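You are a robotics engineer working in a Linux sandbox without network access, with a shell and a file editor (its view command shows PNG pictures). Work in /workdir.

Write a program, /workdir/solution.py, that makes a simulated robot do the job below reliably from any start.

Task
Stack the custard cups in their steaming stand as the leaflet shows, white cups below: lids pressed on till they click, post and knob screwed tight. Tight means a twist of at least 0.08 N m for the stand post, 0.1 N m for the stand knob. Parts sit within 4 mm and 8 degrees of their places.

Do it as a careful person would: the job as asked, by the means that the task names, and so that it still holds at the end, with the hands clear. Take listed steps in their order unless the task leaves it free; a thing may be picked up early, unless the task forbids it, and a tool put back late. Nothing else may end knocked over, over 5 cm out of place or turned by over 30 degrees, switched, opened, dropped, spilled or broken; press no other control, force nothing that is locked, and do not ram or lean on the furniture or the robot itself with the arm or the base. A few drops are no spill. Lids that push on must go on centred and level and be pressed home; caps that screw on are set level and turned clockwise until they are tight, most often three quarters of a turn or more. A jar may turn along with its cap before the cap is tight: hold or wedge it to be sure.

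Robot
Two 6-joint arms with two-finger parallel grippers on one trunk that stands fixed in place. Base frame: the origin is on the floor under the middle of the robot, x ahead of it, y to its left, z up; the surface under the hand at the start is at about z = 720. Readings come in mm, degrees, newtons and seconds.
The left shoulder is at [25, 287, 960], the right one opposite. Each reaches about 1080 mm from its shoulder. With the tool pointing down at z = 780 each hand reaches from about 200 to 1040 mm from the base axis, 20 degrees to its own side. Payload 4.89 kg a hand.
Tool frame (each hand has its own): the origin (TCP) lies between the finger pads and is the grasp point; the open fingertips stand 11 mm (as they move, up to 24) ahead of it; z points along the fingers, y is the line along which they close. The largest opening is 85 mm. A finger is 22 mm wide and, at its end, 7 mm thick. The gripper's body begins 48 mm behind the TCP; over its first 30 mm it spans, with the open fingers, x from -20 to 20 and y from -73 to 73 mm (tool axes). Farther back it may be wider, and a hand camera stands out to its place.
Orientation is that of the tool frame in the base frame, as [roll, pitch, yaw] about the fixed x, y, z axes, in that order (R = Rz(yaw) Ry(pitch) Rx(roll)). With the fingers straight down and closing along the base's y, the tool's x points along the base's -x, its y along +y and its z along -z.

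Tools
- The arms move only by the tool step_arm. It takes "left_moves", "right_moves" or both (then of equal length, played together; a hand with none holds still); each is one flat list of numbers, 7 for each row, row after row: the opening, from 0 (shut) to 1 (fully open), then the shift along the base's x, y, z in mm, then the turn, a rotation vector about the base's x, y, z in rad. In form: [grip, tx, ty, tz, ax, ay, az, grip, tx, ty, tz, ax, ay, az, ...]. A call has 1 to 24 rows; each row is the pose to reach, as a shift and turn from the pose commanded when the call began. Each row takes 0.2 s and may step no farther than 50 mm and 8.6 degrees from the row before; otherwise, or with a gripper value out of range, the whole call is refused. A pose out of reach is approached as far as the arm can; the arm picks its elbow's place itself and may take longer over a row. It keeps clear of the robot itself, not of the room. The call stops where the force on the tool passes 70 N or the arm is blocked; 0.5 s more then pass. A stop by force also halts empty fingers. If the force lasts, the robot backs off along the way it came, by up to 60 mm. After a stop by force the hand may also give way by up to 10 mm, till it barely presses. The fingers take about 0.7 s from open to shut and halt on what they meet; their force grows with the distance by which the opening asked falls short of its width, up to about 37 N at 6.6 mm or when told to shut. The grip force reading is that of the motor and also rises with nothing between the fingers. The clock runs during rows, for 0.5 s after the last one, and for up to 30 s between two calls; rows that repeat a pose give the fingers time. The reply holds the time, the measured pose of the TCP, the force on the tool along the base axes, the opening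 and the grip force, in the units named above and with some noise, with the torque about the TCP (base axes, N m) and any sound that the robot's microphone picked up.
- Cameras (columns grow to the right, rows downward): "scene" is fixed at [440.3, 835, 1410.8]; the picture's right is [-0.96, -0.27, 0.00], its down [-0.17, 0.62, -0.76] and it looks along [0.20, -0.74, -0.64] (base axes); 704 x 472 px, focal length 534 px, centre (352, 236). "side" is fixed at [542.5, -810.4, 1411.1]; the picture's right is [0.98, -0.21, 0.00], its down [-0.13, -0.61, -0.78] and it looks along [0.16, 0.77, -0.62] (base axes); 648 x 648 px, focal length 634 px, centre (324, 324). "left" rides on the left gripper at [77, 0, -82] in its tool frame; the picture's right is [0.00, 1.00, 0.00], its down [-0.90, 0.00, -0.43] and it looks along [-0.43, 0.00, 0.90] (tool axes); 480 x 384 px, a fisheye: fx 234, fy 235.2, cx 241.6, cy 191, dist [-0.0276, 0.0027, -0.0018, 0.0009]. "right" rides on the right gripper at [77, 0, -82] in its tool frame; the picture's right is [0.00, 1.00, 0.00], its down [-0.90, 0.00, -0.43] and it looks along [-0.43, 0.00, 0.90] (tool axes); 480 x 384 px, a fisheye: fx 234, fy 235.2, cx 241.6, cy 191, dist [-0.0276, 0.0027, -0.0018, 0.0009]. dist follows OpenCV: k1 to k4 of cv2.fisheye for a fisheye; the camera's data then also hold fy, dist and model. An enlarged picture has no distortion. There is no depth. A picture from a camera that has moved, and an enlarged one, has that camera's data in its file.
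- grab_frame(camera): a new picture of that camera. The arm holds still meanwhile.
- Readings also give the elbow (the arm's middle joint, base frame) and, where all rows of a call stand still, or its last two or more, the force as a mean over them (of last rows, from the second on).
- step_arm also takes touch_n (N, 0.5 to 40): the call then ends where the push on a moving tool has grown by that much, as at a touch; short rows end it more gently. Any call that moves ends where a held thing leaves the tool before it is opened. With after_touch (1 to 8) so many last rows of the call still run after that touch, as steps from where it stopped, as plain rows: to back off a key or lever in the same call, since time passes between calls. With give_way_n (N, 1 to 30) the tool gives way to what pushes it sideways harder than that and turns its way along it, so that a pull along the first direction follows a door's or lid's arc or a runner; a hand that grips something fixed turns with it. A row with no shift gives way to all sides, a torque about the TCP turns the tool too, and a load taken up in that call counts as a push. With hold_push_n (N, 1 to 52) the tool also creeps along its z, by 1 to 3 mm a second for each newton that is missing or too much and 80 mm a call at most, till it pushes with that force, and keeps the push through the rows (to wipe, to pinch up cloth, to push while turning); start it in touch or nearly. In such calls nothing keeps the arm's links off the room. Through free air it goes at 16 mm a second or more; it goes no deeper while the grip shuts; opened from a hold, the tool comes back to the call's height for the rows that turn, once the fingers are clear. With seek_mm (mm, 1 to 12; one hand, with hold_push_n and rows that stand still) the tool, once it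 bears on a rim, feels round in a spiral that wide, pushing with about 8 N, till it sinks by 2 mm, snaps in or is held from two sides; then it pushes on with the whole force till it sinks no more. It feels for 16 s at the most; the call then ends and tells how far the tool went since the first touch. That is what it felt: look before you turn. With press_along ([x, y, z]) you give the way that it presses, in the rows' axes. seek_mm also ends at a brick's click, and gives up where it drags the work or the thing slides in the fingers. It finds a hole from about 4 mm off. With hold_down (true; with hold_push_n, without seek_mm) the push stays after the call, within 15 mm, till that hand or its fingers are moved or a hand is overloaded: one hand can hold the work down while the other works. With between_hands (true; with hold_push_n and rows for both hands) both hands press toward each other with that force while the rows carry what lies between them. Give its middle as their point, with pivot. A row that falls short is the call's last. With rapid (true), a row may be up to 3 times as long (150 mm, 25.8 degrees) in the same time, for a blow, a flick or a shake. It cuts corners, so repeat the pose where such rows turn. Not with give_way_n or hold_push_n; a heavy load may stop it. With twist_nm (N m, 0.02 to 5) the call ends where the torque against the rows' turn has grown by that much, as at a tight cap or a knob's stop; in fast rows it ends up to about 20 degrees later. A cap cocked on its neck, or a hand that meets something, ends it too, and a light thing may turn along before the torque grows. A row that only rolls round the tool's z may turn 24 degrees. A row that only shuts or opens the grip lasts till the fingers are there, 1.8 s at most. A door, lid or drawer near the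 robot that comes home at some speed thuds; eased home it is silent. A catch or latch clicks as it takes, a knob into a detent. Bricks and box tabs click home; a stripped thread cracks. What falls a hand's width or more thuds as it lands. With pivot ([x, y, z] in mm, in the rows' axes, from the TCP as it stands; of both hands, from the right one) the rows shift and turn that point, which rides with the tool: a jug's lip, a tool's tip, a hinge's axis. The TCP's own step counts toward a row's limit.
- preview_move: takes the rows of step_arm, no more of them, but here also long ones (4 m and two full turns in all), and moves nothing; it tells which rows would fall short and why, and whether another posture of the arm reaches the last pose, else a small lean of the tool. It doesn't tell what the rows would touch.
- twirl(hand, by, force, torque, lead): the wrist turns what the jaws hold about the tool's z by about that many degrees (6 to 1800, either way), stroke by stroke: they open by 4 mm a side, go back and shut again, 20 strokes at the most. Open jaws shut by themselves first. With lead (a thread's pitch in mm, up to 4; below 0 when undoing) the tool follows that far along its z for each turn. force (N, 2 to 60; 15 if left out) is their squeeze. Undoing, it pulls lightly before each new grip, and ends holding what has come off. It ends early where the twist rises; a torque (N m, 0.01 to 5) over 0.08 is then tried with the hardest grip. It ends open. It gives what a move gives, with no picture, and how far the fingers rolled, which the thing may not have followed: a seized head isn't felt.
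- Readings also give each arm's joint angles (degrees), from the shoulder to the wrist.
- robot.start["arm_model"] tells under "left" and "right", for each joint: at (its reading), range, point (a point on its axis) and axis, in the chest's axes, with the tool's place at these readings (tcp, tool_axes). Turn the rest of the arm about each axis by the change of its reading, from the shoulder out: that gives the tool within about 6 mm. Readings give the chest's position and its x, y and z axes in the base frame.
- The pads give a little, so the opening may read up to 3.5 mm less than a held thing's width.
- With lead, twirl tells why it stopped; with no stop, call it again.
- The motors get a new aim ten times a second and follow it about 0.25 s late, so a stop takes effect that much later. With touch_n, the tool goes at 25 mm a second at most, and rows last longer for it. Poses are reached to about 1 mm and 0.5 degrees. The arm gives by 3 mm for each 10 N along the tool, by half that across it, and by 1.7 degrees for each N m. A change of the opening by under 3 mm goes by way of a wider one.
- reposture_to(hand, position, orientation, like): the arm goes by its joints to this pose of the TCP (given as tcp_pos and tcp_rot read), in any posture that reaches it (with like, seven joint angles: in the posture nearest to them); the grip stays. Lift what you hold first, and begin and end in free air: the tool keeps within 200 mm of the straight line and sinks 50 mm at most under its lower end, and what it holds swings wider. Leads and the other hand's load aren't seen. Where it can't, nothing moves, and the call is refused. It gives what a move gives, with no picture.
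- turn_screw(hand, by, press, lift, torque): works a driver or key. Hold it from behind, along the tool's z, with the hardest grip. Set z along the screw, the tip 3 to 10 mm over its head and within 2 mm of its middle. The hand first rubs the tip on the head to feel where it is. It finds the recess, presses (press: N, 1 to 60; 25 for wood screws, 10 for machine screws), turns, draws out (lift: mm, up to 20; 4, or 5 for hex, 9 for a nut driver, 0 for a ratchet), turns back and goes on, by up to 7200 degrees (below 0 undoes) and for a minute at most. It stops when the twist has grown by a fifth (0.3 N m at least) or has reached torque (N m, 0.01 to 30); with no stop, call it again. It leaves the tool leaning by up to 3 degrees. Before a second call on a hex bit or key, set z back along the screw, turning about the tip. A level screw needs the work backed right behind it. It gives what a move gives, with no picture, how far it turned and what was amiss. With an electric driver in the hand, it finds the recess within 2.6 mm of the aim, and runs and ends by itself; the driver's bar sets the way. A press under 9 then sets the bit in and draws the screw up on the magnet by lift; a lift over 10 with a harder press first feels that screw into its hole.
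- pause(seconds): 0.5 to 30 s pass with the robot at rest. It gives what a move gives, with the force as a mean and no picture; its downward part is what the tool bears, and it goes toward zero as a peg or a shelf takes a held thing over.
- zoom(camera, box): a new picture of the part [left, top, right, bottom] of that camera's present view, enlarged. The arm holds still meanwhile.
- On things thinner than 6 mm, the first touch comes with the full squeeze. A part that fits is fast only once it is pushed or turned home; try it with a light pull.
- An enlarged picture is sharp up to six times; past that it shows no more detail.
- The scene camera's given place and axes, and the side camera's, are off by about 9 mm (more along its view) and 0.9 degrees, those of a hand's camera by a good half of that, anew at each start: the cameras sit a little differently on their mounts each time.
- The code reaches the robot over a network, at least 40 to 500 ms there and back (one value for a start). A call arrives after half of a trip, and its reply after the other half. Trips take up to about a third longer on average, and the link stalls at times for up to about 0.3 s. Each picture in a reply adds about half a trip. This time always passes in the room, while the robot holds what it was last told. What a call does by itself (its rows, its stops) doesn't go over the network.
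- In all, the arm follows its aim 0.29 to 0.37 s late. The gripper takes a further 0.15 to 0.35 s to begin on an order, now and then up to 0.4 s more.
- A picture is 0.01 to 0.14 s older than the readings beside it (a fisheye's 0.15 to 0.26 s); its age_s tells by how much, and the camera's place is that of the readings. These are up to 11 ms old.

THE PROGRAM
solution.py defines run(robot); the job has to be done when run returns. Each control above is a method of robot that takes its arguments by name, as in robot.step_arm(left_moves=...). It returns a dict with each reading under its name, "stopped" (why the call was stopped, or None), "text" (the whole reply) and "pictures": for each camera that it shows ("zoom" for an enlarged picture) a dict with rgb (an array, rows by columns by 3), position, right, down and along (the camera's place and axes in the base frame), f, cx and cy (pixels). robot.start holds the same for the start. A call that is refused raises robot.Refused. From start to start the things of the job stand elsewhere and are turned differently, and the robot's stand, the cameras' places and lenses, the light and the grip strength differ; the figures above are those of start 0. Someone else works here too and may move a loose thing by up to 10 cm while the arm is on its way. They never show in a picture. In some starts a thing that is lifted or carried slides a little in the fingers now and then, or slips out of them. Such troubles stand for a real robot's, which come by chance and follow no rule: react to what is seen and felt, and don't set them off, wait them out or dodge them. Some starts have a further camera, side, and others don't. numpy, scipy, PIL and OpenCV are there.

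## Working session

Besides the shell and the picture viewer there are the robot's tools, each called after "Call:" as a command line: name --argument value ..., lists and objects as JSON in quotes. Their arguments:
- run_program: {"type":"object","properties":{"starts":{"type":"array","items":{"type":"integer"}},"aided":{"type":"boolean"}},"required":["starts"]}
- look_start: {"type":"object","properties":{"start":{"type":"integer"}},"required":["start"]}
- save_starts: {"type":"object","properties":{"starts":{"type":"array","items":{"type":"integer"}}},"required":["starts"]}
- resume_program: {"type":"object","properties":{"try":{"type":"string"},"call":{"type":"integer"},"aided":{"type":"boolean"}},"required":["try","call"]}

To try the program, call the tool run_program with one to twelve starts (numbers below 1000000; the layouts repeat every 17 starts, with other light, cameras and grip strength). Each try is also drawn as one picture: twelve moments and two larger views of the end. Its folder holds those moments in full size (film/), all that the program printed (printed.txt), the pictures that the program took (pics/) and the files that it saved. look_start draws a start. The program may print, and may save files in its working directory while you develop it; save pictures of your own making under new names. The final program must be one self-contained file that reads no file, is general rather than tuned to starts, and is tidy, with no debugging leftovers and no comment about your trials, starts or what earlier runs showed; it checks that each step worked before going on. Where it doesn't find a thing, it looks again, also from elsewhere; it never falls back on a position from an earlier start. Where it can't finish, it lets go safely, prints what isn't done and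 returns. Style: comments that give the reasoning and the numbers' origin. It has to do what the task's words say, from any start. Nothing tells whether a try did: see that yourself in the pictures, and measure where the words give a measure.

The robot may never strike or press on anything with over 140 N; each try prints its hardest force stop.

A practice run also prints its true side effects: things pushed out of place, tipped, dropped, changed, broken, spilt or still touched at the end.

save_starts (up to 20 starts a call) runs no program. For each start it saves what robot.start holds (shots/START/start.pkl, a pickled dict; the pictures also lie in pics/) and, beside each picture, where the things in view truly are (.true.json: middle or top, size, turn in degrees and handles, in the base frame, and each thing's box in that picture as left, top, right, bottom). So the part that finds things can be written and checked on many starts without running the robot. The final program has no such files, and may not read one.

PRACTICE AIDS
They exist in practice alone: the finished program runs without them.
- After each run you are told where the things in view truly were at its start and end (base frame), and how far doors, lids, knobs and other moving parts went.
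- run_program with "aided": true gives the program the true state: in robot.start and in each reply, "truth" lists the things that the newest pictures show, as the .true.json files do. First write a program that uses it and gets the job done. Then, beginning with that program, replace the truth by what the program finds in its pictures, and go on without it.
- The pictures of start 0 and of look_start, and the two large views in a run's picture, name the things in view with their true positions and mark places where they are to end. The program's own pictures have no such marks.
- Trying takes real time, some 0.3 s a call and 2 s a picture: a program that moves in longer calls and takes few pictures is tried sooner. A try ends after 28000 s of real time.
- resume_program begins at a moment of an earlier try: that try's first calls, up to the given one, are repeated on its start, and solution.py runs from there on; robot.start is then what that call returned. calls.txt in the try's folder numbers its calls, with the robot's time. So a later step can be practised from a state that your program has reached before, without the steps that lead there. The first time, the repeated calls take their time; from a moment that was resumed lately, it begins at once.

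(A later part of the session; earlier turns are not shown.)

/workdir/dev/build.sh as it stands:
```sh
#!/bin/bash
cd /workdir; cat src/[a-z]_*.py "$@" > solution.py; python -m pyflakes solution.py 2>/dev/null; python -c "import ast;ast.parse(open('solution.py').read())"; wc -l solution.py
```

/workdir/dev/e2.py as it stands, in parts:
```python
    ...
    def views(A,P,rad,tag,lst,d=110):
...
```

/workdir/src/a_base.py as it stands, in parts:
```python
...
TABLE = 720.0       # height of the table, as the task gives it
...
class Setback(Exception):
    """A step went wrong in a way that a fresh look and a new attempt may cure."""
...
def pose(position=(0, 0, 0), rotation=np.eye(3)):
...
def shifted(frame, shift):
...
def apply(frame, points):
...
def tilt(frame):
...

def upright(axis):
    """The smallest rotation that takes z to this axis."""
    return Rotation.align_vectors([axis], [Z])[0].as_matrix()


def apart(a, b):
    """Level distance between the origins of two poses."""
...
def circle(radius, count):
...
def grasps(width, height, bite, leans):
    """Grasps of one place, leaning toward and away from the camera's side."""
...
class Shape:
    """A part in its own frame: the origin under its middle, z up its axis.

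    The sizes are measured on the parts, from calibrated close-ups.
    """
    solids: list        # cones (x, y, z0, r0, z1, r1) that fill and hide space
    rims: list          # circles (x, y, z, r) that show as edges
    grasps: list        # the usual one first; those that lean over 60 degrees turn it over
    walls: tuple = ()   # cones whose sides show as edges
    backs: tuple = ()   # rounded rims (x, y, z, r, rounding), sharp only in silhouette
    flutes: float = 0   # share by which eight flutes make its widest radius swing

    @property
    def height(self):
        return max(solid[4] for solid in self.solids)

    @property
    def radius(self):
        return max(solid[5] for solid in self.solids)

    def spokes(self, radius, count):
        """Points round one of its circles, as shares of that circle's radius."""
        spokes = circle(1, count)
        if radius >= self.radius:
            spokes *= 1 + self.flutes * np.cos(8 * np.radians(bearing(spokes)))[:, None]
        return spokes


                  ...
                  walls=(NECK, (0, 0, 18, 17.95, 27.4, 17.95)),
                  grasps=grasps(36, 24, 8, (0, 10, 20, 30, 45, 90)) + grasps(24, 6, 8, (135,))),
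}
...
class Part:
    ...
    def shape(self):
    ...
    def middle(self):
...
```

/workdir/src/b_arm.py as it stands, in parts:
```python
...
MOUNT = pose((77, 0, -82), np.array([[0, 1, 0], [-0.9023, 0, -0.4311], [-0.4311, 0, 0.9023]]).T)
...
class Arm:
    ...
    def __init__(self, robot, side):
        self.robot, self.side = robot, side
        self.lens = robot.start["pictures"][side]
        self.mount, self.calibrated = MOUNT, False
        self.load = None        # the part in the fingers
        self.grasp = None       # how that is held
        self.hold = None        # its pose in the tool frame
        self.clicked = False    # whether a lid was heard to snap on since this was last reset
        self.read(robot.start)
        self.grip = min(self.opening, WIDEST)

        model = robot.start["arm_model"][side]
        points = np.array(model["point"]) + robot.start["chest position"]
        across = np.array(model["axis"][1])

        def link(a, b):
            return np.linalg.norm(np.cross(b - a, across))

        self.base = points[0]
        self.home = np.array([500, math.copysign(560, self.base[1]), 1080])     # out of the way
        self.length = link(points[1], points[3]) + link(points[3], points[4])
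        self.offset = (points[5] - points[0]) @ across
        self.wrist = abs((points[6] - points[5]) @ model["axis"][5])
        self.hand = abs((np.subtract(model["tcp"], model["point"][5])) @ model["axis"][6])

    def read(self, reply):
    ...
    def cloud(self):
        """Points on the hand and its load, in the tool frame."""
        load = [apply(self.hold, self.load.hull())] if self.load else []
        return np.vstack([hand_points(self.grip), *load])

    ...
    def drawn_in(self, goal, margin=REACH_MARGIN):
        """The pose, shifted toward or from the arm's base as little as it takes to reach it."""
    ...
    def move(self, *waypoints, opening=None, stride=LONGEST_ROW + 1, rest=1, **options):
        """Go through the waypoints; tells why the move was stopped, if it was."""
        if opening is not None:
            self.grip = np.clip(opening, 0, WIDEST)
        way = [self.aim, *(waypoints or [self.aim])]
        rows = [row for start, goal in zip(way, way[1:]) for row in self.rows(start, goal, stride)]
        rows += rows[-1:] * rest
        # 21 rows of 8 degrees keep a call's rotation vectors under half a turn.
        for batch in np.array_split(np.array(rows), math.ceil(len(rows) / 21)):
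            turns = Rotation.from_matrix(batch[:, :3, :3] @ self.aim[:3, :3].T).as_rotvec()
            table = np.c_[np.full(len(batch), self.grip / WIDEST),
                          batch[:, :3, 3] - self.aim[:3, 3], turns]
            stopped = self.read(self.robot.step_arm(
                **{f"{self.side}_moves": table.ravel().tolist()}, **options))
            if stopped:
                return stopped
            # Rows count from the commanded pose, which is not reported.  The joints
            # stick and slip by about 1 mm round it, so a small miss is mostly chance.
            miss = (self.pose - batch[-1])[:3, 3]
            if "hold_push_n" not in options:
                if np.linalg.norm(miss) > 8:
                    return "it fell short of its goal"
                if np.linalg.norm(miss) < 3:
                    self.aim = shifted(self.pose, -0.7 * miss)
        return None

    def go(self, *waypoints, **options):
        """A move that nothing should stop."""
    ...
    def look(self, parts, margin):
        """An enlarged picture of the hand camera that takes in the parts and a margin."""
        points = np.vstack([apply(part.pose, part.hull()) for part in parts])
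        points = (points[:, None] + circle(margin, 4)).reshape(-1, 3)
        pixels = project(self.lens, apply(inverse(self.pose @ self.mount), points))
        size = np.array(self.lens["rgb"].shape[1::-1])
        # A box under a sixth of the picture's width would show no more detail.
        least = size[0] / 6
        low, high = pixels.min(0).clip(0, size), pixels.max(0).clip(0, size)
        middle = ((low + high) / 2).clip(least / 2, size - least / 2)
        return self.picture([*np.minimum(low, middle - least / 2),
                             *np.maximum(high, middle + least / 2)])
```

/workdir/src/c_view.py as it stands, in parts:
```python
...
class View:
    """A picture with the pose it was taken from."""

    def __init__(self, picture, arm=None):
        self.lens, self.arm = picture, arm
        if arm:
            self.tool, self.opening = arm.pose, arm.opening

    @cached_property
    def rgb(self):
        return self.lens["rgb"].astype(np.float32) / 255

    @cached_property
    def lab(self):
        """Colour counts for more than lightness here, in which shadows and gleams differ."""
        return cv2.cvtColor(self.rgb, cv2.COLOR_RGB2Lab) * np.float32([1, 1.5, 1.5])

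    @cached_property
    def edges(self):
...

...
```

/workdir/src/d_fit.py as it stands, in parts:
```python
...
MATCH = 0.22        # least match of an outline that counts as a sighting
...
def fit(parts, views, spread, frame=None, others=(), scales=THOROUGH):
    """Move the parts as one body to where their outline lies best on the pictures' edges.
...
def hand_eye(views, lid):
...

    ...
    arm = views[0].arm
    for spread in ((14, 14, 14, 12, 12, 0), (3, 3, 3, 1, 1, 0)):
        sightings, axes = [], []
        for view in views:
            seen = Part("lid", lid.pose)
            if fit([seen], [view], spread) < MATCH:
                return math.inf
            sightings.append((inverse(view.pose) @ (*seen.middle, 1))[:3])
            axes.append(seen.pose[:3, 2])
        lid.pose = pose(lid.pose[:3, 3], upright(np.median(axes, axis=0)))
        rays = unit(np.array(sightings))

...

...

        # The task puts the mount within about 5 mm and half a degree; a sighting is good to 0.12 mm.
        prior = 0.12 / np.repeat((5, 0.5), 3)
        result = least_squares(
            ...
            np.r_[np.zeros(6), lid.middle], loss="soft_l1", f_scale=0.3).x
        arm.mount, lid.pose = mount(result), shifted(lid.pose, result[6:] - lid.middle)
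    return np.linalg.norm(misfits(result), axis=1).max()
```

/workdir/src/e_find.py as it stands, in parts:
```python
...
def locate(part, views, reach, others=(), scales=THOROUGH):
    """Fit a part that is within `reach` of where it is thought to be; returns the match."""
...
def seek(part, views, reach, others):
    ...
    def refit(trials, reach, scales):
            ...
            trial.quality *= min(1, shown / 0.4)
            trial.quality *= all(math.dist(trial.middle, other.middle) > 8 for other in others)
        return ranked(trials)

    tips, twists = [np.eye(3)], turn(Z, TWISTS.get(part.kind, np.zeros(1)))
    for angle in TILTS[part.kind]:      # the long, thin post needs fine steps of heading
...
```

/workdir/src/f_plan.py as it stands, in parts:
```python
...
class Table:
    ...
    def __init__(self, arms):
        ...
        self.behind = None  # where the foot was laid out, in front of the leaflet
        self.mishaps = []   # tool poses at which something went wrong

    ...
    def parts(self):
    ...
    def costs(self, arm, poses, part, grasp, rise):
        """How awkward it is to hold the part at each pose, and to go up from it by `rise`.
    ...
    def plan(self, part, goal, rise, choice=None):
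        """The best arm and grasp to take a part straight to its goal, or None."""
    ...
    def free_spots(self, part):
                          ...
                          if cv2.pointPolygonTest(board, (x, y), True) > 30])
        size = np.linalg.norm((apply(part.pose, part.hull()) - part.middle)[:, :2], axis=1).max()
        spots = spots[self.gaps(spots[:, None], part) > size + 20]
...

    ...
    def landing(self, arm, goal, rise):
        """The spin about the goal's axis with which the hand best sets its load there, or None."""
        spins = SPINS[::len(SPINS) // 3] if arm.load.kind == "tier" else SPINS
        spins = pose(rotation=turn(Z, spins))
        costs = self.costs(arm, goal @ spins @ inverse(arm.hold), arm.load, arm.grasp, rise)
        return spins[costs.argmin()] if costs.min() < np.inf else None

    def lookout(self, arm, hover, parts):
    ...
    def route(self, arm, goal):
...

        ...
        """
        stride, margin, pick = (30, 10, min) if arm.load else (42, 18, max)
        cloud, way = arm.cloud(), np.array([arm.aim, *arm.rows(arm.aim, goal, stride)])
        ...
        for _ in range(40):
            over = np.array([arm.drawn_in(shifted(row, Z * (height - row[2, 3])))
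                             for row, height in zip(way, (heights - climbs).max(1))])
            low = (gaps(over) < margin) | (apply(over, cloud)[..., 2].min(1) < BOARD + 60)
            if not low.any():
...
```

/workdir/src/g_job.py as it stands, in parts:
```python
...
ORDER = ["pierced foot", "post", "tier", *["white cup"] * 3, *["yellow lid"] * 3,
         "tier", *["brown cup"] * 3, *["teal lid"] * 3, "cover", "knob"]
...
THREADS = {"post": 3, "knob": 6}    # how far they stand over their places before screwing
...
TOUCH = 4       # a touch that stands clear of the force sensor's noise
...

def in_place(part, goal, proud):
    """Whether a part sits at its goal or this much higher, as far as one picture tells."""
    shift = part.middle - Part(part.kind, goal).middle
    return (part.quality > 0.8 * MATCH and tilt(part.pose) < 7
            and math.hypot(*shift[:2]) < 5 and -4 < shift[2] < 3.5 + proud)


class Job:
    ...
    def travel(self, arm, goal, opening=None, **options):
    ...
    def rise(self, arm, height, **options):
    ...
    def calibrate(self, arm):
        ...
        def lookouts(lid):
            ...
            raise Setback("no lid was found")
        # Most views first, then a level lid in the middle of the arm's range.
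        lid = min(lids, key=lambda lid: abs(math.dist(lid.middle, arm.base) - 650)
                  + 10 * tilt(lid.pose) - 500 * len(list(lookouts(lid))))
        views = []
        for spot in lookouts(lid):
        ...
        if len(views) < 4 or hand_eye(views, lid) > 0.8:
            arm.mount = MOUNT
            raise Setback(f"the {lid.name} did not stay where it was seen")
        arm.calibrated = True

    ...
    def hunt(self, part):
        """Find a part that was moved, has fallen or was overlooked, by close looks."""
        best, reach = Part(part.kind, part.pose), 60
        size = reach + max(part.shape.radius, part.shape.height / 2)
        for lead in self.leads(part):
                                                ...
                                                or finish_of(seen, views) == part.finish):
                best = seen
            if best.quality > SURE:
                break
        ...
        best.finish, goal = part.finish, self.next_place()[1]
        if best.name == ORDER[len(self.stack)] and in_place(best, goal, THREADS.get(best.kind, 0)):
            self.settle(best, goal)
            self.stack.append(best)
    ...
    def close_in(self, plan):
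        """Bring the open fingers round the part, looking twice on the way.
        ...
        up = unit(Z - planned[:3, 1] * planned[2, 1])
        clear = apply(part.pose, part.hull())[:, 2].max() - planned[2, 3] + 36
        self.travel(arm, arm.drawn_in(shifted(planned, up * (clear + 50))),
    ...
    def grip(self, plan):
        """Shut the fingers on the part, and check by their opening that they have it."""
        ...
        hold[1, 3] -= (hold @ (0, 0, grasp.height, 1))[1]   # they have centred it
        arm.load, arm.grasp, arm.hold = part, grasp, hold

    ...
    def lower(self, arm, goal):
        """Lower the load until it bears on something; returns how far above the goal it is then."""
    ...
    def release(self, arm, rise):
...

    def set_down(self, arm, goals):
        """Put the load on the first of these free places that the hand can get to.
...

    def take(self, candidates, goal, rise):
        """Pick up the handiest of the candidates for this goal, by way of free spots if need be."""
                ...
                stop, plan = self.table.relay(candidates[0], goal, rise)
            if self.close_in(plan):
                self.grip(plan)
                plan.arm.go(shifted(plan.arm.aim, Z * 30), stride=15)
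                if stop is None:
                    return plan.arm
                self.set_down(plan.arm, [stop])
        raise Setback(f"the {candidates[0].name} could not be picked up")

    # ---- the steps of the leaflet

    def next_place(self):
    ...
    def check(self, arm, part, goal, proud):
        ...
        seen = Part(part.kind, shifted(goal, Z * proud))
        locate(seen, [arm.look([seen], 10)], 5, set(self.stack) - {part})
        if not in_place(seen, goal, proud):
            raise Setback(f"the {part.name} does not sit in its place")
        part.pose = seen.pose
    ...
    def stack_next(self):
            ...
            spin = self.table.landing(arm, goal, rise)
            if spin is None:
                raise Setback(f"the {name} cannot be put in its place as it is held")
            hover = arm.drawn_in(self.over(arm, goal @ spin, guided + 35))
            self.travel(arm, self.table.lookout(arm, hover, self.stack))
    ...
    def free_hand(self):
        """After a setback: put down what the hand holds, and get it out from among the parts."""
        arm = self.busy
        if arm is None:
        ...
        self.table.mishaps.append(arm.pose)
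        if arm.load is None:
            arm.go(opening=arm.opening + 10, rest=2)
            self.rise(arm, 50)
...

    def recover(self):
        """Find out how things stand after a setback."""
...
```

```bash
cd /workdir && cp -r src /tmp/src_v2 && python - <<'EOF'
import re
def sub(f,a,b,n=1):
    p=f'/workdir/src/{f}'; s=open(p).read(); assert s.count(a)>=1,(f,a); 
    if n==1: assert s.count(a)==1,(f,a,s.count(a))
    open(p,'w').write(s.replace(a,b))
# hull
sub('a_base.py','''    def spokes(self, radius, count):''','''    @cached_property
    def hull(self):
        """Points round its solids and all over their undersides, too close for the post to pass."""
        rings = []
        for x, y, z0, r0, z1, r1 in self.solids:
            rings += [*np.linspace((x, y, z0, r0), (x, y, z1, r1), 3),
                      *((x, y, z0, r) for r in np.arange(r0 - 14, 0, -14))]
        return np.vstack([circle(r, 8 + int(r / 2)) + (x, y, z) for x, y, z, r in rings])

    def spokes(self, radius, count):''')
sub('a_base.py','''    @property
    def bottom(self):
        return apply(self.pose, self.hull())[:, 2].min()

    def hull(self):
        """Points round its solids, in its own frame."""
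        return np.vstack([circle(r, 8 + int(r / 2)) + (x, y, z)
                          for x, y, z0, r0, z1, r1 in self.shape.solids
                          for z, r in zip(np.linspace(z0, z1, 3), np.linspace(r0, r1, 3))])
''','''    @property
    def hull(self):
        return apply(self.pose, self.shape.hull)

    @property
    def bottom(self):
        return self.hull[:, 2].min()
''')
sub('a_base.py','grasps=grasps(36, 24, 8, (0, 10, 20, 30, 45, 90)) + grasps(24, 6, 8, (135,))),','grasps=grasps(36, 24, 8, (0, 10, 20, 30, 45, 60, 90, 110, 135))),')
sub('b_arm.py','self.load.hull()','self.load.shape.hull')
sub('b_arm.py','[apply(part.pose, part.hull()) for part in parts]','[part.hull for part in parts]')
sub('f_plan.py','(apply(part.pose, part.hull()) - part.middle)','(part.hull - part.middle)')
sub('g_job.py','apply(part.pose, part.hull())[:, 2]','part.hull[:, 2]')
# miss
sub('b_arm.py','''            # Rows count from the commanded pose, which is not reported.  The joints
            # stick and slip by about 1 mm round it, so a small miss is mostly chance.
''','''            # Rows count from the commanded pose, which is not reported.  The joints stick
            # and slip by about 1 mm round it, and a press leaves it up to 20 mm lower.
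''')
sub('b_arm.py','if np.linalg.norm(miss) > 8:','if np.linalg.norm(miss * (1, 1, 0.3)) > 8:')
sub('b_arm.py','''        self.hold = None        # its pose in the tool frame
''','''        self.hold = None        # its pose in the tool frame
        self.source = None      # the tool pose at which it was taken
''')
# route
sub('f_plan.py','''            over = np.array([arm.drawn_in(shifted(row, Z * (height - row[2, 3])))
                             for row, height in zip(way, (heights - climbs).max(1))])
''','''            ramps = (heights - climbs).max(1)
            # Once up, it stays up until the last thing in the way is passed.
            ramps = np.minimum(np.maximum.accumulate(ramps), np.maximum.accumulate(ramps[::-1])[::-1])
            over = np.array([arm.drawn_in(shifted(row, Z * (height - row[2, 3])))
                             for row, height in zip(way, ramps)])
''')
sub('f_plan.py','(30, 10, min) if arm.load','(30, 14, min) if arm.load')
# hand_eye
sub('d_fit.py','''    for spread in ((14, 14, 14, 12, 12, 0), (3, 3, 3, 1, 1, 0)):
        sightings, axes = [], []
''','''    for reach, lean in ((14, 12), (3, 2), (1.5, 0.5)):
        sightings = []
''')
sub('d_fit.py','if fit([seen], [view], spread) < MATCH:','if fit([seen], [view], (reach, reach, reach, lean, lean, 0)) < MATCH:')
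sub('d_fit.py','''            axes.append(seen.pose[:3, 2])
        lid.pose = pose(lid.pose[:3, 3], upright(np.median(axes, axis=0)))
''','')
sub('d_fit.py','''        # The task puts the mount within about 5 mm and half a degree; a sighting is good to 0.12 mm.
''','''        # The task puts the mount within about 5 mm and 0.5 degrees; a sighting is good to 0.12 mm.
''')
sub('d_fit.py','''result[6:] - lid.middle)
''','''result[6:] - lid.middle)
        # One view cannot tell which way a lid tilts, if it lies on the board's edge; all can.
        fit([lid], views, (1, 1, 1, 1.5 * lean, 1.5 * lean, 0))
''')
sub('a_base.py','''def upright(axis):
    """The smallest rotation that takes z to this axis."""
    return Rotation.align_vectors([axis], [Z])[0].as_matrix()


''','')
# seek prior
sub('e_find.py','''            trial.quality *= all(math.dist(trial.middle, other.middle) > 8 for other in others)
''','''            trial.quality *= all(math.dist(trial.middle, other.middle) > 8 for other in others)
            if tilt(trial.pose) > 150:      # that is rare, and from above much like upright
                trial.quality *= 0.85
''')
# job
sub('g_job.py','''def in_place(part, goal, proud):
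    """Whether a part sits at its goal or this much higher, as far as one picture tells."""
    shift = part.middle - Part(part.kind, goal).middle
    return (part.quality > 0.8 * MATCH and tilt(part.pose) < 7
            and math.hypot(*shift[:2]) < 5 and -4 < shift[2] < 3.5 + proud)
''','''def in_place(part, goal, proud, view):
    """Whether a part sits at its goal or this much higher, as far as one picture tells.

    A picture tells distance least well, so a part that seems too low is drawn up along
    the line of sight.
    """
    sight, above = part.middle - view.eye, part.pose[2, 3] - goal[2, 3]
    if -7 < above < 0:
        part.pose = shifted(part.pose, sight * -above / sight[2])
    return (part.quality > 0.8 * MATCH and tilt(part.pose) < 7 and -7 < above < 3.5 + proud
            and math.dist(part.middle[:2], goal[:2, 3]) < 5)
''')
sub('g_job.py','''        # Most views first, then a level lid in the middle of the arm's range.
        lid = min(lids, key=lambda lid: abs(math.dist(lid.middle, arm.base) - 650)
                  + 10 * tilt(lid.pose) - 500 * len(list(lookouts(lid))))
''','''        # An untried lid with the most views; of those, a level one in the middle of the range.
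        lid = min(lids, key=lambda lid: (
            sum(apart(lid.pose, mishap) < 20 for mishap in self.table.mishaps),
            -len(list(lookouts(lid))),
            abs(math.dist(lid.middle, arm.base) - 650) + 10 * tilt(lid.pose)))
''')
sub('g_job.py','''            arm.mount = MOUNT
''','''            arm.mount = MOUNT
            self.table.mishaps.append(lid.pose)
''')
sub('f_plan.py','# tool poses at which something went wrong','# poses at which something went wrong')
sub('g_job.py','''        best, reach = Part(part.kind, part.pose), 60
''','''        best, shown_in, reach = Part(part.kind, part.pose), None, 60
''')
sub('g_job.py','''                best = seen
''','''                best, shown_in = seen, views[0]
''')
sub('g_job.py','''        if best.name == ORDER[len(self.stack)] and in_place(best, goal, THREADS.get(best.kind, 0)):
''','''        if (best.name == ORDER[len(self.stack)]
                and in_place(best, goal, THREADS.get(best.kind, 0), shown_in)):
''')
sub('g_job.py','''        locate(seen, [arm.look([seen], 10)], 5, set(self.stack) - {part})
        if not in_place(seen, goal, proud):
''','''        view = arm.look([seen], 10)
        locate(seen, [view], 5, set(self.stack) - {part})
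        if not in_place(seen, goal, proud, view):
''')
sub('g_job.py','arm.load, arm.grasp, arm.hold = part, grasp, hold','arm.load, arm.grasp, arm.hold, arm.source = part, grasp, hold, arm.pose')
s=open('/workdir/src/g_job.py').read()
a=s.index('    def set_down('); b=s.index('    def take(')
s=s[:a]+'''    def set_down(self, arm):
        """Lower the load and let it go; the touch tells when, however it sits in the fingers."""
        arm.move(shifted(arm.aim, Z * (TABLE - 10 - arm.load.bottom)), touch_n=TOUCH)
        self.release(arm, 50)

'''+s[b:]
open('/workdir/src/g_job.py','w').write(s)
sub('g_job.py','''            if self.close_in(plan):
                self.grip(plan)
                plan.arm.go(shifted(plan.arm.aim, Z * 30), stride=15)
                if stop is None:
                    return plan.arm
                self.set_down(plan.arm, [stop])
''','''            if self.close_in(plan):
                arm = plan.arm
                self.grip(plan)
                arm.go(shifted(arm.aim, Z * 30), stride=15)
                if stop is None:
                    return arm
                spin = self.table.landing(arm, stop, 40)
                self.travel(arm, self.over(arm, stop @ spin, 40))
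                self.set_down(arm)
''')
sub('f_plan.py','''        """The spin about the goal's axis with which the hand best sets its load there, or None."""
''','''        """The spin about the goal's axis with which the hand best sets its load there."""
''')
sub('f_plan.py','''        return spins[costs.argmin()] if costs.min() < np.inf else None
''','''        if costs.min() == np.inf:
            raise Setback(f"the {arm.load.name} cannot be put down as it is held")
        return spins[costs.argmin()]
''')
sub('g_job.py','''            if spin is None:
                raise Setback(f"the {name} cannot be put in its place as it is held")
''','')
sub('g_job.py','''        """After a setback: put down what the hand holds, and get it out from among the parts."""
''','''        """After a setback: put back what the hand holds, and get it out from among the parts."""
''')
s=open('/workdir/src/g_job.py').read()
a=s.index('        if arm.load is None:\n            arm.go(opening=arm.opening + 10'); b=s.index('    def recover(')
s=s[:a]+'''        if arm.load and arm.load.kind != "foot":
            with suppress(Setback):     # with no way back, it goes down where it is
                self.rise(arm, 30, stride=15)
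                self.travel(arm, arm.drawn_in(shifted(arm.source, Z * 60)))
        if arm.load:
            self.set_down(arm)
        else:
            arm.go(opening=arm.opening + 10, rest=2)
            self.rise(arm, 50)

'''+s[b:]
open('/workdir/src/g_job.py','w').write(s)
EOF
dev/build.sh dev/trace.py; python dev/t_route.py; awk 'length>100 {print FILENAME": "FNR}' src/*.py
```

```text
1793 solution.py
[873.91 315.9  765.  ] axis to post 208 plate over post top -122
[873.91 315.9  778.  ] axis to post 208 plate over post top -109
[873.91 315.9  792.  ] axis to post 208 plate over post top -95
[873.91 315.9  798.  ] axis to post 208 plate over post top -89
[875.58 307.7  798.  ] axis to post 200 plate over post top -89
[878.67 292.47 798.  ] axis to post 185 plate over post top -89
[883.43 269.03 833.02] axis to post 161 plate over post top -54
[888.2  245.6  870.49] axis to post 138 plate over post top -17
[892.95 222.16 907.96] axis to post 116 plate over post top 21
[897.71 198.73 907.96] axis to post 93 plate over post top 21
[902.47 175.29 907.96] axis to post 72 plate over post top 21
[907.23 151.86 907.96] axis to post 54 plate over post top 21
[911.98 128.42 907.96] axis to post 41 plate over post top 21
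[916.74 104.99 907.96] axis to post 40 plate over post top 21
[921.49  81.55 907.96] axis to post 52 plate over post top 21
[924.82  65.15 912.9 ] axis to post 64 plate over post top 26
[926.25  58.12 950.37] axis to post 70 plate over post top 63
[926.25  58.12 950.37] axis to post 70 plate over post top 63
src/f_plan.py: 197
```

```bash
cd /workdir && python - <<'EOF'
p='/workdir/src/f_plan.py'; s=open(p).read()
s=s.replace('''            ramps = np.minimum(np.maximum.accumulate(ramps), np.maximum.accumulate(ramps[::-1])[::-1])
''','''            ramps = np.minimum(np.maximum.accumulate(ramps),
                               np.maximum.accumulate(ramps[::-1])[::-1])
''')
open(p,'w').write(s)
EOF
sed -i 's/def seek(p,\*a): return Part(p.kind,p.pose,.., *0.4)/&/' dev/mock.py; (python dev/mock.py 0 2 3 4 6 7 9 > /tmp/m1.txt 2>&1 &) ; python dev/mock.py 10 12 13 14 16 1 5 > /tmp/m2.txt 2>&1; sleep 20; cat /tmp/m1.txt /tmp/m2.txt | cut -c1-330
```

```text
0 stack 18 t 811 calls 372 high 87 cpu 29 po:r10/2 ti:l35/7 cu:l-5/1 cu:r10/3 cu:r10/2 li:l0/0 li:l0/1 li:r0/1 ti:r15/3 cu:l0/0 cu:r5/3 cu:r0/2 li:l0/0 li:l5/1 li:r0/0 co:l0/2 kn:r90/3 kn:l30/9 []
2 stack 18 t 820 calls 374 high 183 cpu 28 fo:l10/2 po:r10/3 ti:l35/7 cu:l-5/3 cu:r10/3 cu:l10/2 li:l0/0 li:l5/2 li:r5/1 ti:r15/3 cu:l0/1 cu:l5/1 cu:r45/15 li:l0/1 li:l10/3 li:r5/1 co:l0/2 kn:r10/4 []
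3 stack 18 t 751 calls 349 high 75 cpu 23 po:r20/5 ti:l35/7 cu:l-5/2 cu:l0/6 cu:l10/2 li:l0/1 li:l5/3 li:l10/2 ti:l15/4 cu:l5/1 cu:r30/6 cu:r10/3 li:l5/1 li:l10/2 li:r15/3 co:l0/2 kn:r30/10 []
4 stack 18 t 765 calls 358 high 62 cpu 20 fo:l10/2 po:r30/6 ti:l35/7 cu:l-5/3 cu:l0/6 cu:l10/2 li:l0/1 li:l5/3 li:l0/1 ti:l30/6 cu:l5/2 cu:l10/2 cu:r30/6 li:l5/1 li:l10/2 li:r20/5 co:l0/2 kn:l10/2 []
6 stack 18 t 774 calls 353 high 62 cpu 28 po:l0/0 ti:l-35/7 cu:l-5/1 cu:l-5/1 cu:l10/2 li:r0/0 li:l0/1 li:l15/5 ti:r0/0 cu:r0/0 cu:l0/0 cu:l0/0 li:r0/0 li:l0/0 li:l0/1 co:l0/2 kn:r0/0 []
7 stack 18 t 764 calls 357 high 62 cpu 22 fo:l10/2 po:r40/9 ti:l35/7 cu:l-5/4 cu:l5/9 cu:l10/2 li:l0/3 li:l5/4 li:l0/1 ti:l30/7 cu:l5/2 cu:r45/13 cu:r30/6 li:l10/2 li:l10/3 li:l15/3 co:l10/4 kn:r45/9 []
9 stack 18 t 753 calls 353 high 62 cpu 19 fo:l0/1 po:r40/11 ti:l35/7 cu:l-5/2 cu:l-5/5 cu:l10/2 li:l0/1 li:l0/2 li:l0/1 ti:l30/6 cu:l5/1 cu:l5/1 cu:r30/7 li:l5/1 li:l5/1 li:l0/1 co:l0/2 kn:l20/4 []
10 stack 18 t 821 calls 379 high 77 cpu 24 fo:l0/1 po:r40/9 ti:l35/7 cu:l-5/3 cu:l-5/4 cu:l10/2 li:l0/1 li:l0/2 li:l0/2 ti:l30/6 cu:l5/1 cu:l5/1 cu:r30/7 li:l5/1 li:l5/2 li:r0/0 li:l0/0 co:l0/2 kn:r60/10 []
12 stack 18 t 742 calls 345 high 76 cpu 26 po:r40/8 ti:l35/7 cu:l-5/2 cu:l-5/3 cu:l10/2 li:l0/0 li:l0/2 li:l10/2 ti:l15/3 cu:l0/0 cu:l5/1 cu:l10/3 li:l0/0 li:l5/1 li:r20/6 co:l0/2 kn:r45/10 []
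13 stack 18 t 788 calls 360 high 69 cpu 27 po:r10/2 ti:l35/7 cu:l-5/2 cu:r10/3 cu:r10/2 li:l0/0 li:r0/1 li:r0/1 ti:r15/3 cu:l0/0 cu:r5/2 cu:r0/1 li:l0/0 li:l5/1 li:r0/1 co:l0/2 kn:r10/2 []
14 stack 18 t 820 calls 374 high 79 cpu 25 po:r10/2 ti:l35/7 cu:l-5/1 cu:l-5/3 cu:r10/2 li:l0/0 li:l0/2 li:r0/2 ti:l15/3 cu:l0/0 cu:l0/0 cu:r5/2 li:l0/0 li:r10/3 li:r5/2 co:l0/2 kn:r110/6 kn:l30/9 []
16 stack 18 t 749 calls 346 high 66 cpu 24 po:r20/4 ti:l35/7 cu:l-5/1 cu:l-5/1 cu:r10/2 li:l0/0 li:l0/0 li:l0/1 ti:l0/0 cu:l0/0 cu:l0/0 cu:r10/2 li:l0/0 li:l0/2 li:r5/2 co:l0/2 kn:l0/0 []
1 stack 18 t 743 calls 345 high 62 cpu 27 po:r20/4 ti:r35/7 cu:l-5/1 cu:l-5/2 cu:l10/2 li:l0/0 li:l0/1 li:l0/1 ti:l0/0 cu:l0/0 cu:l0/0 cu:l0/0 li:l0/0 li:l0/0 li:r10/2 co:l0/2 kn:r20/4 []
5 stack 18 t 714 calls 337 high 63 cpu 19 po:r30/6 ti:l35/7 cu:l-5/2 cu:l-5/4 cu:l10/2 li:l0/1 li:l0/2 li:l0/1 ti:l15/4 cu:l0/1 cu:r30/8 cu:r20/4 li:l0/1 li:l5/2 li:l0/0 co:l0/2 kn:l10/3 []
```

```bash
cd /workdir && dev/build.sh dev/trace.py
```

```text
1794 solution.py
```

Call:
run_program --starts '[37,38,40,53,34,44,48]'

```text
start 37: the program ran to its end; ended at 1036 s after 385 calls; force stops 0; side effects: none; picture: runs/015_start37/film.png
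truly, at the start (base frame, mm): stand foot middle [875.0, 108.0, 742.0], turned -88.0 degrees; cup tier middle [875.0, 316.0, 756.0], turned -88.0 degrees; vanilla custard cup middle [734.0, 230.0, 749.0], turned 167.0 degrees; vanilla custard cup middle [846.0, 450.0, 749.0], turned 87.0 degrees; vanilla custard cup middle [738.0, 85.0, 749.0], turned -88.0 degrees; cup tier middle [873.0, -84.0, 756.0], turned -177.0 degrees; chocolate custard cup middle [734.0, -16.0, 749.0], turned -169.0 degrees; chocolate custard cup middle [821.0, -249.0, 749.0], turned -98.0 degrees; chocolate custard cup middle [852.0, -408.0, 741.0], turned -149.0 degrees; drip cover middle [698.0, 438.0, 737.0], turned -88.0 degrees; stand post middle [925.0, -261.0, 799.0], turned -88.0 degrees; cup lid middle [649.0, 267.0, 734.0], turned -88.0 degrees; cup lid middle [651.0, 175.0, 734.0], turned -88.0 degrees; cup lid middle [611.0, 77.0, 733.0], turned 43.0 degrees; cup lid middle [656.0, -20.0, 734.0], turned 81.0 degrees; cup lid middle [643.0, -145.0, 734.0], turned 24.0 degrees
truly, at the end (base frame, mm): stand foot middle [875.0, 107.0, 742.0], turned -88.0 degrees; cup tier middle [875.0, 107.0, 772.0], turned -97.0 degrees; vanilla custard cup middle [822.0, 114.0, 769.0], turned 120.0 degrees; vanilla custard cup middle [894.0, 58.0, 769.0], turned -31.0 degrees; vanilla custard cup middle [908.0, 149.0, 769.0], turned 24.0 degrees; cup tier middle [875.0, 107.0, 828.0], turned 139.0 degrees; chocolate custard cup middle [909.0, 146.0, 825.0], turned -138.0 degrees; chocolate custard cup middle [892.0, 58.0, 825.0], turned -31.0 degrees; chocolate custard cup middle [824.0, 118.0, 825.0], turned -111.0 degrees; drip cover middle [875.0, 107.0, 865.0], turned -109.0 degrees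; stand post middle [875.0, 108.0, 816.0], turned -55.0 degrees; cup lid middle [894.0, 58.0, 788.0], turned -129.0 degrees; cup lid middle [908.0, 149.0, 788.0], turned -48.0 degrees; cup lid middle [822.0, 114.0, 788.0], turned 92.0 degrees; cup lid middle [892.0, 58.0, 844.0], turned 62.0 degrees; cup lid middle [909.0, 146.0, 844.0], turned 86.0 degrees
241 Setback with 12 parts stacked: the brown cup is not where it was seen
347 Setback with 17 parts stacked: the knob is not where it was seen
385 stacked 18 cpu 122

start 38: the program ran to its end; ended at 1126 s after 397 calls; force stops 0; side effects: none; picture: runs/015_start38/film.png
truly, at the start (base frame, mm): stand foot middle [928.0, 140.0, 742.0], turned -90.0 degrees; cup tier middle [933.0, 348.0, 756.0], turned -90.0 degrees; vanilla custard cup middle [790.0, 305.0, 749.0], turned -90.0 degrees; vanilla custard cup middle [790.0, 213.0, 749.0], turned -90.0 degrees; vanilla custard cup middle [700.0, 300.0, 749.0], turned 166.0 degrees; cup tier middle [933.0, -68.0, 756.0], turned -90.0 degrees; chocolate custard cup middle [769.0, 17.0, 749.0], turned 89.0 degrees; chocolate custard cup middle [1044.0, -269.0, 746.0], turned 148.0 degrees; chocolate custard cup middle [780.0, 91.0, 749.0], turned -66.0 degrees; drip cover middle [760.0, 475.0, 737.0], turned -90.0 degrees; stand post middle [968.0, -230.0, 799.0], turned -90.0 degrees; cup lid middle [914.0, 490.0, 734.0], turned -59.0 degrees; cup lid middle [673.0, 223.0, 734.0], turned 1.0 degrees; cup lid middle [670.0, 126.0, 734.0], turned -146.0 degrees; cup lid middle [673.0, 9.0, 734.0], turned 41.0 degrees; cup lid middle [802.0, -102.0, 734.0], turned 77.0 degrees
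truly, at the end (base frame, mm): stand foot middle [891.0, 147.0, 742.0], turned -87.0 degrees; cup tier middle [891.0, 147.0, 828.0], turned -96.0 degrees; vanilla custard cup middle [912.0, 97.0, 769.0], turned 164.0 degrees; vanilla custard cup middle [838.0, 152.0, 769.0], turned -86.0 degrees; vanilla custard cup middle [923.0, 188.0, 769.0], turned -102.0 degrees; cup tier middle [891.0, 146.0, 772.0], turned -96.0 degrees; chocolate custard cup middle [921.0, 189.0, 825.0], turned 151.0 degrees; chocolate custard cup middle [837.0, 153.0, 825.0], turned 180.0 degrees; chocolate custard cup middle [911.0, 98.0, 825.0], turned -114.0 degrees; drip cover middle [891.0, 146.0, 865.0], turned -118.0 degrees; stand post middle [891.0, 147.0, 816.0], turned -55.0 degrees; cup lid middle [838.0, 152.0, 788.0], turned -61.0 degrees; cup lid middle [923.0, 188.0, 788.0], turned 20.0 degrees; cup lid middle [912.0, 97.0, 788.0], turned -177.0 degrees; cup lid middle [921.0, 189.0, 844.0], turned 81.0 degrees; cup lid middle [911.0, 98.0, 844.0], turned 69.0 degrees
87 Setback with 2 parts stacked: the tier is not where it was seen
330 Setback with 15 parts stacked: the fingers met something on their way round the teal lid
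397 stacked 18 cpu 123

start 40: the program ran to its end; ended at 1087 s after 375 calls; force stops 0; side effects: none; picture: runs/015_start40/film.png
truly, at the start (base frame, mm): stand foot middle [528.0, 190.0, 742.0], turned -90.0 degrees; cup tier middle [533.0, 398.0, 756.0], turned -90.0 degrees; vanilla custard cup middle [407.0, 353.0, 749.0], turned -92.0 degrees; vanilla custard cup middle [395.0, 428.0, 749.0], turned -5.0 degrees; vanilla custard cup middle [394.0, 197.0, 749.0], turned 93.0 degrees; cup tier middle [533.0, -18.0, 756.0], turned -90.0 degrees; chocolate custard cup middle [383.0, 103.0, 749.0], turned -2.0 degrees; chocolate custard cup middle [390.0, -43.0, 749.0], turned -90.0 degrees; chocolate custard cup middle [624.0, -156.0, 749.0], turned 1.0 degrees; drip cover middle [341.0, 558.0, 737.0], turned -1.0 degrees; stand post middle [568.0, -180.0, 799.0], turned -90.0 degrees; cup lid middle [273.0, 341.0, 734.0], turned 167.0 degrees; cup lid middle [306.0, 263.0, 734.0], turned -90.0 degrees; cup lid middle [293.0, 176.0, 734.0], turned -180.0 degrees; cup lid middle [265.0, 84.0, 734.0], turned 125.0 degrees; cup lid middle [301.0, -128.0, 734.0], turned 42.0 degrees
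truly, at the end (base frame, mm): stand foot middle [528.0, 190.0, 742.0], turned -90.0 degrees; cup tier middle [529.0, 190.0, 772.0], turned -98.0 degrees; vanilla custard cup middle [549.0, 139.0, 769.0], turned -168.0 degrees; vanilla custard cup middle [477.0, 196.0, 769.0], turned -43.0 degrees; vanilla custard cup middle [561.0, 231.0, 769.0], turned 114.0 degrees; cup tier middle [529.0, 190.0, 828.0], turned -103.0 degrees; chocolate custard cup middle [478.0, 202.0, 825.0], turned 17.0 degrees; chocolate custard cup middle [545.0, 139.0, 825.0], turned -84.0 degrees; chocolate custard cup middle [565.0, 229.0, 825.0], turned 27.0 degrees; drip cover middle [528.0, 190.0, 865.0], turned -64.0 degrees; stand post middle [528.0, 190.0, 816.0], turned -56.0 degrees; cup lid middle [477.0, 196.0, 788.0], turned 28.0 degrees; cup lid middle [561.0, 231.0, 788.0], turned -32.0 degrees; cup lid middle [549.0, 139.0, 788.0], turned -171.0 degrees; cup lid middle [478.0, 202.0, 844.0], turned 166.0 degrees; cup lid middle [565.0, 229.0, 844.0], turned 50.0 degrees
375 stacked 18 cpu 116

start 53: the program ran to its end; ended at 1128 s after 404 calls; force stops 0; side effects: none; picture: runs/015_start53/film.png
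truly, at the start (base frame, mm): stand foot middle [878.0, 40.0, 742.0], turned -90.0 degrees; cup tier middle [883.0, 248.0, 756.0], turned -90.0 degrees; vanilla custard cup middle [740.0, 205.0, 749.0], turned -90.0 degrees; vanilla custard cup middle [740.0, 113.0, 749.0], turned -90.0 degrees; vanilla custard cup middle [740.0, 21.0, 749.0], turned -90.0 degrees; cup tier middle [899.0, -147.0, 756.0], turned -89.0 degrees; chocolate custard cup middle [660.0, -11.0, 749.0], turned 94.0 degrees; chocolate custard cup middle [746.0, -98.0, 749.0], turned -5.0 degrees; chocolate custard cup middle [1058.0, -272.0, 741.0], turned 15.0 degrees; drip cover middle [677.0, 466.0, 737.0], turned -46.0 degrees; stand post middle [918.0, -330.0, 799.0], turned -90.0 degrees; cup lid middle [633.0, 216.0, 734.0], turned 35.0 degrees; cup lid middle [658.0, 72.0, 734.0], turned 82.0 degrees; cup lid middle [638.0, -198.0, 734.0], turned 116.0 degrees; cup lid middle [662.0, -86.0, 734.0], turned 171.0 degrees; cup lid middle [761.0, -411.0, 731.0], turned -113.0 degrees
truly, at the end (base frame, mm): stand foot middle [851.0, 67.0, 742.0], turned -91.0 degrees; cup tier middle [850.0, 67.0, 772.0], turned -99.0 degrees; vanilla custard cup middle [798.0, 74.0, 769.0], turned -88.0 degrees; vanilla custard cup middle [883.0, 107.0, 769.0], turned 2.0 degrees; vanilla custard cup middle [869.0, 16.0, 769.0], turned -49.0 degrees; cup tier middle [851.0, 67.0, 828.0], turned -100.0 degrees; chocolate custard cup middle [867.0, 17.0, 825.0], turned 93.0 degrees; chocolate custard cup middle [885.0, 106.0, 825.0], turned 36.0 degrees; chocolate custard cup middle [797.0, 77.0, 825.0], turned -27.0 degrees; drip cover middle [850.0, 67.0, 865.0], turned -87.0 degrees; stand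 post middle [851.0, 67.0, 816.0], turned -57.0 degrees; cup lid middle [798.0, 74.0, 788.0], turned 25.0 degrees; cup lid middle [869.0, 16.0, 788.0], turned 112.0 degrees; cup lid middle [883.0, 107.0, 788.0], turned 164.0 degrees; cup lid middle [885.0, 106.0, 844.0], turned -151.0 degrees; cup lid middle [797.0, 77.0, 844.0], turned -63.0 degrees
404 stacked 18 cpu 109

start 34: the program ran to its end; ended at 1064 s after 388 calls; force stops 0; side effects: none; picture: runs/015_start34/film.png
truly, at the start (base frame, mm): stand foot middle [830.0, 53.0, 742.0], turned -91.0 degrees; cup tier middle [839.0, 261.0, 756.0], turned -91.0 degrees; vanilla custard cup middle [826.0, 400.0, 749.0], turned -70.0 degrees; vanilla custard cup middle [694.0, 129.0, 749.0], turned -91.0 degrees; vanilla custard cup middle [604.0, -2.0, 749.0], turned 101.0 degrees; cup tier middle [831.0, -155.0, 756.0], turned -91.0 degrees; chocolate custard cup middle [674.0, -98.0, 749.0], turned -3.0 degrees; chocolate custard cup middle [835.0, -387.0, 747.0], turned -125.0 degrees; chocolate custard cup middle [676.0, -390.0, 746.0], turned 133.0 degrees; drip cover middle [669.0, 391.0, 737.0], turned -91.0 degrees; stand post middle [863.0, -318.0, 799.0], turned -91.0 degrees; cup lid middle [602.0, 253.0, 734.0], turned -120.0 degrees; cup lid middle [586.0, 135.0, 734.0], turned 117.0 degrees; cup lid middle [698.0, 246.0, 734.0], turned 113.0 degrees; cup lid middle [590.0, -97.0, 734.0], turned 166.0 degrees; cup lid middle [604.0, -176.0, 734.0], turned -91.0 degrees
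truly, at the end (base frame, mm): stand foot middle [830.0, 53.0, 742.0], turned -91.0 degrees; cup tier middle [831.0, 53.0, 772.0], turned -99.0 degrees; vanilla custard cup middle [778.0, 62.0, 769.0], turned -129.0 degrees; vanilla custard cup middle [864.0, 93.0, 769.0], turned -69.0 degrees; vanilla custard cup middle [850.0, 5.0, 769.0], turned 142.0 degrees; cup tier middle [830.0, 53.0, 828.0], turned -100.0 degrees; chocolate custard cup middle [864.0, 93.0, 825.0], turned 38.0 degrees; chocolate custard cup middle [779.0, 61.0, 825.0], turned -82.0 degrees; chocolate custard cup middle [848.0, 4.0, 825.0], turned -138.0 degrees; drip cover middle [830.0, 53.0, 865.0], turned -112.0 degrees; stand post middle [830.0, 53.0, 816.0], turned -68.0 degrees; cup lid middle [850.0, 5.0, 788.0], turned -150.0 degrees; cup lid middle [864.0, 93.0, 788.0], turned 147.0 degrees; cup lid middle [778.0, 62.0, 788.0], turned 63.0 degrees; cup lid middle [848.0, 4.0, 844.0], turned 155.0 degrees; cup lid middle [864.0, 93.0, 844.0], turned -40.0 degrees
388 stacked 18 cpu 117

start 44: the program ran to its end; ended at 1175 s after 396 calls; force stops 0; side effects: none; picture: runs/015_start44/film.png
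truly, at the start (base frame, mm): stand foot middle [928.0, 190.0, 742.0], turned -90.0 degrees; cup tier middle [933.0, 398.0, 756.0], turned -90.0 degrees; vanilla custard cup middle [792.0, 372.0, 749.0], turned -173.0 degrees; vanilla custard cup middle [795.0, 298.0, 749.0], turned -173.0 degrees; vanilla custard cup middle [785.0, -147.0, 749.0], turned -16.0 degrees; cup tier middle [933.0, -18.0, 756.0], turned -90.0 degrees; chocolate custard cup middle [788.0, -38.0, 749.0], turned 90.0 degrees; chocolate custard cup middle [674.0, -210.0, 749.0], turned 178.0 degrees; chocolate custard cup middle [1038.0, -207.0, 747.0], turned 85.0 degrees; drip cover middle [746.0, 590.0, 737.0], turned 98.0 degrees; stand post middle [968.0, -180.0, 799.0], turned -90.0 degrees; cup lid middle [708.0, 340.0, 734.0], turned 58.0 degrees; cup lid middle [677.0, 239.0, 734.0], turned 148.0 degrees; cup lid middle [675.0, 139.0, 734.0], turned -147.0 degrees; cup lid middle [787.0, 128.0, 734.0], turned -2.0 degrees; cup lid middle [671.0, 12.0, 734.0], turned -97.0 degrees
truly, at the end (base frame, mm): stand foot middle [898.0, 206.0, 742.0], turned -89.0 degrees; cup tier middle [899.0, 206.0, 772.0], turned -95.0 degrees; vanilla custard cup middle [921.0, 159.0, 769.0], turned 72.0 degrees; vanilla custard cup middle [930.0, 249.0, 769.0], turned -37.0 degrees; vanilla custard cup middle [845.0, 212.0, 769.0], turned -33.0 degrees; cup tier middle [899.0, 206.0, 828.0], turned -95.0 degrees; chocolate custard cup middle [921.0, 159.0, 825.0], turned 75.0 degrees; chocolate custard cup middle [929.0, 249.0, 825.0], turned -126.0 degrees; chocolate custard cup middle [846.0, 210.0, 825.0], turned 99.0 degrees; drip cover middle [899.0, 207.0, 865.0], turned 63.0 degrees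; stand post middle [898.0, 206.0, 816.0], turned -60.0 degrees; cup lid middle [845.0, 212.0, 788.0], turned 50.0 degrees; cup lid middle [921.0, 159.0, 788.0], turned 119.0 degrees; cup lid middle [930.0, 249.0, 788.0], turned -128.0 degrees; cup lid middle [921.0, 159.0, 844.0], turned -41.0 degrees; cup lid middle [929.0, 249.0, 844.0], turned -55.0 degrees
396 stacked 18 cpu 109

start 48: the program ran to its end; ended at 1077 s after 385 calls; force stops 0; side effects: none; picture: runs/015_start48/film.png
truly, at the start (base frame, mm): stand foot middle [828.0, 90.0, 742.0], turned -90.0 degrees; cup tier middle [833.0, 298.0, 756.0], turned -90.0 degrees; vanilla custard cup middle [586.0, 183.0, 749.0], turned 94.0 degrees; vanilla custard cup middle [690.0, 137.0, 749.0], turned -90.0 degrees; vanilla custard cup middle [690.0, 71.0, 749.0], turned -90.0 degrees; cup tier middle [833.0, -118.0, 756.0], turned -90.0 degrees; chocolate custard cup middle [685.0, -32.0, 749.0], turned -125.0 degrees; chocolate custard cup middle [655.0, -144.0, 749.0], turned -163.0 degrees; chocolate custard cup middle [851.0, -359.0, 745.0], turned 94.0 degrees; drip cover middle [693.0, 519.0, 737.0], turned 150.0 degrees; stand post middle [868.0, -280.0, 799.0], turned -90.0 degrees; cup lid middle [564.0, 269.0, 733.0], turned 159.0 degrees; cup lid middle [563.0, -24.0, 733.0], turned -71.0 degrees; cup lid middle [606.0, 71.0, 734.0], turned -90.0 degrees; cup lid middle [710.0, -268.0, 734.0], turned -98.0 degrees; cup lid middle [738.0, -353.0, 732.0], turned -163.0 degrees
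truly, at the end (base frame, mm): stand foot middle [828.0, 90.0, 742.0], turned -90.0 degrees; cup tier middle [829.0, 90.0, 772.0], turned -98.0 degrees; vanilla custard cup middle [862.0, 132.0, 769.0], turned 117.0 degrees; vanilla custard cup middle [775.0, 98.0, 769.0], turned -88.0 degrees; vanilla custard cup middle [849.0, 41.0, 769.0], turned -148.0 degrees; cup tier middle [829.0, 90.0, 828.0], turned -98.0 degrees; chocolate custard cup middle [849.0, 40.0, 825.0], turned -124.0 degrees; chocolate custard cup middle [861.0, 131.0, 825.0], turned -91.0 degrees; chocolate custard cup middle [777.0, 97.0, 825.0], turned 124.0 degrees; drip cover middle [827.0, 90.0, 865.0], turned 112.0 degrees; stand post middle [828.0, 90.0, 816.0], turned -59.0 degrees; cup lid middle [849.0, 41.0, 788.0], turned 120.0 degrees; cup lid middle [775.0, 98.0, 788.0], turned -71.0 degrees; cup lid middle [862.0, 132.0, 788.0], turned -60.0 degrees; cup lid middle [849.0, 40.0, 844.0], turned -10.0 degrees; cup lid middle [777.0, 97.0, 844.0], turned -123.0 degrees
157 Setback with 6 parts stacked: the yellow lid does not sit in its place
385 stacked 18 cpu 106
```

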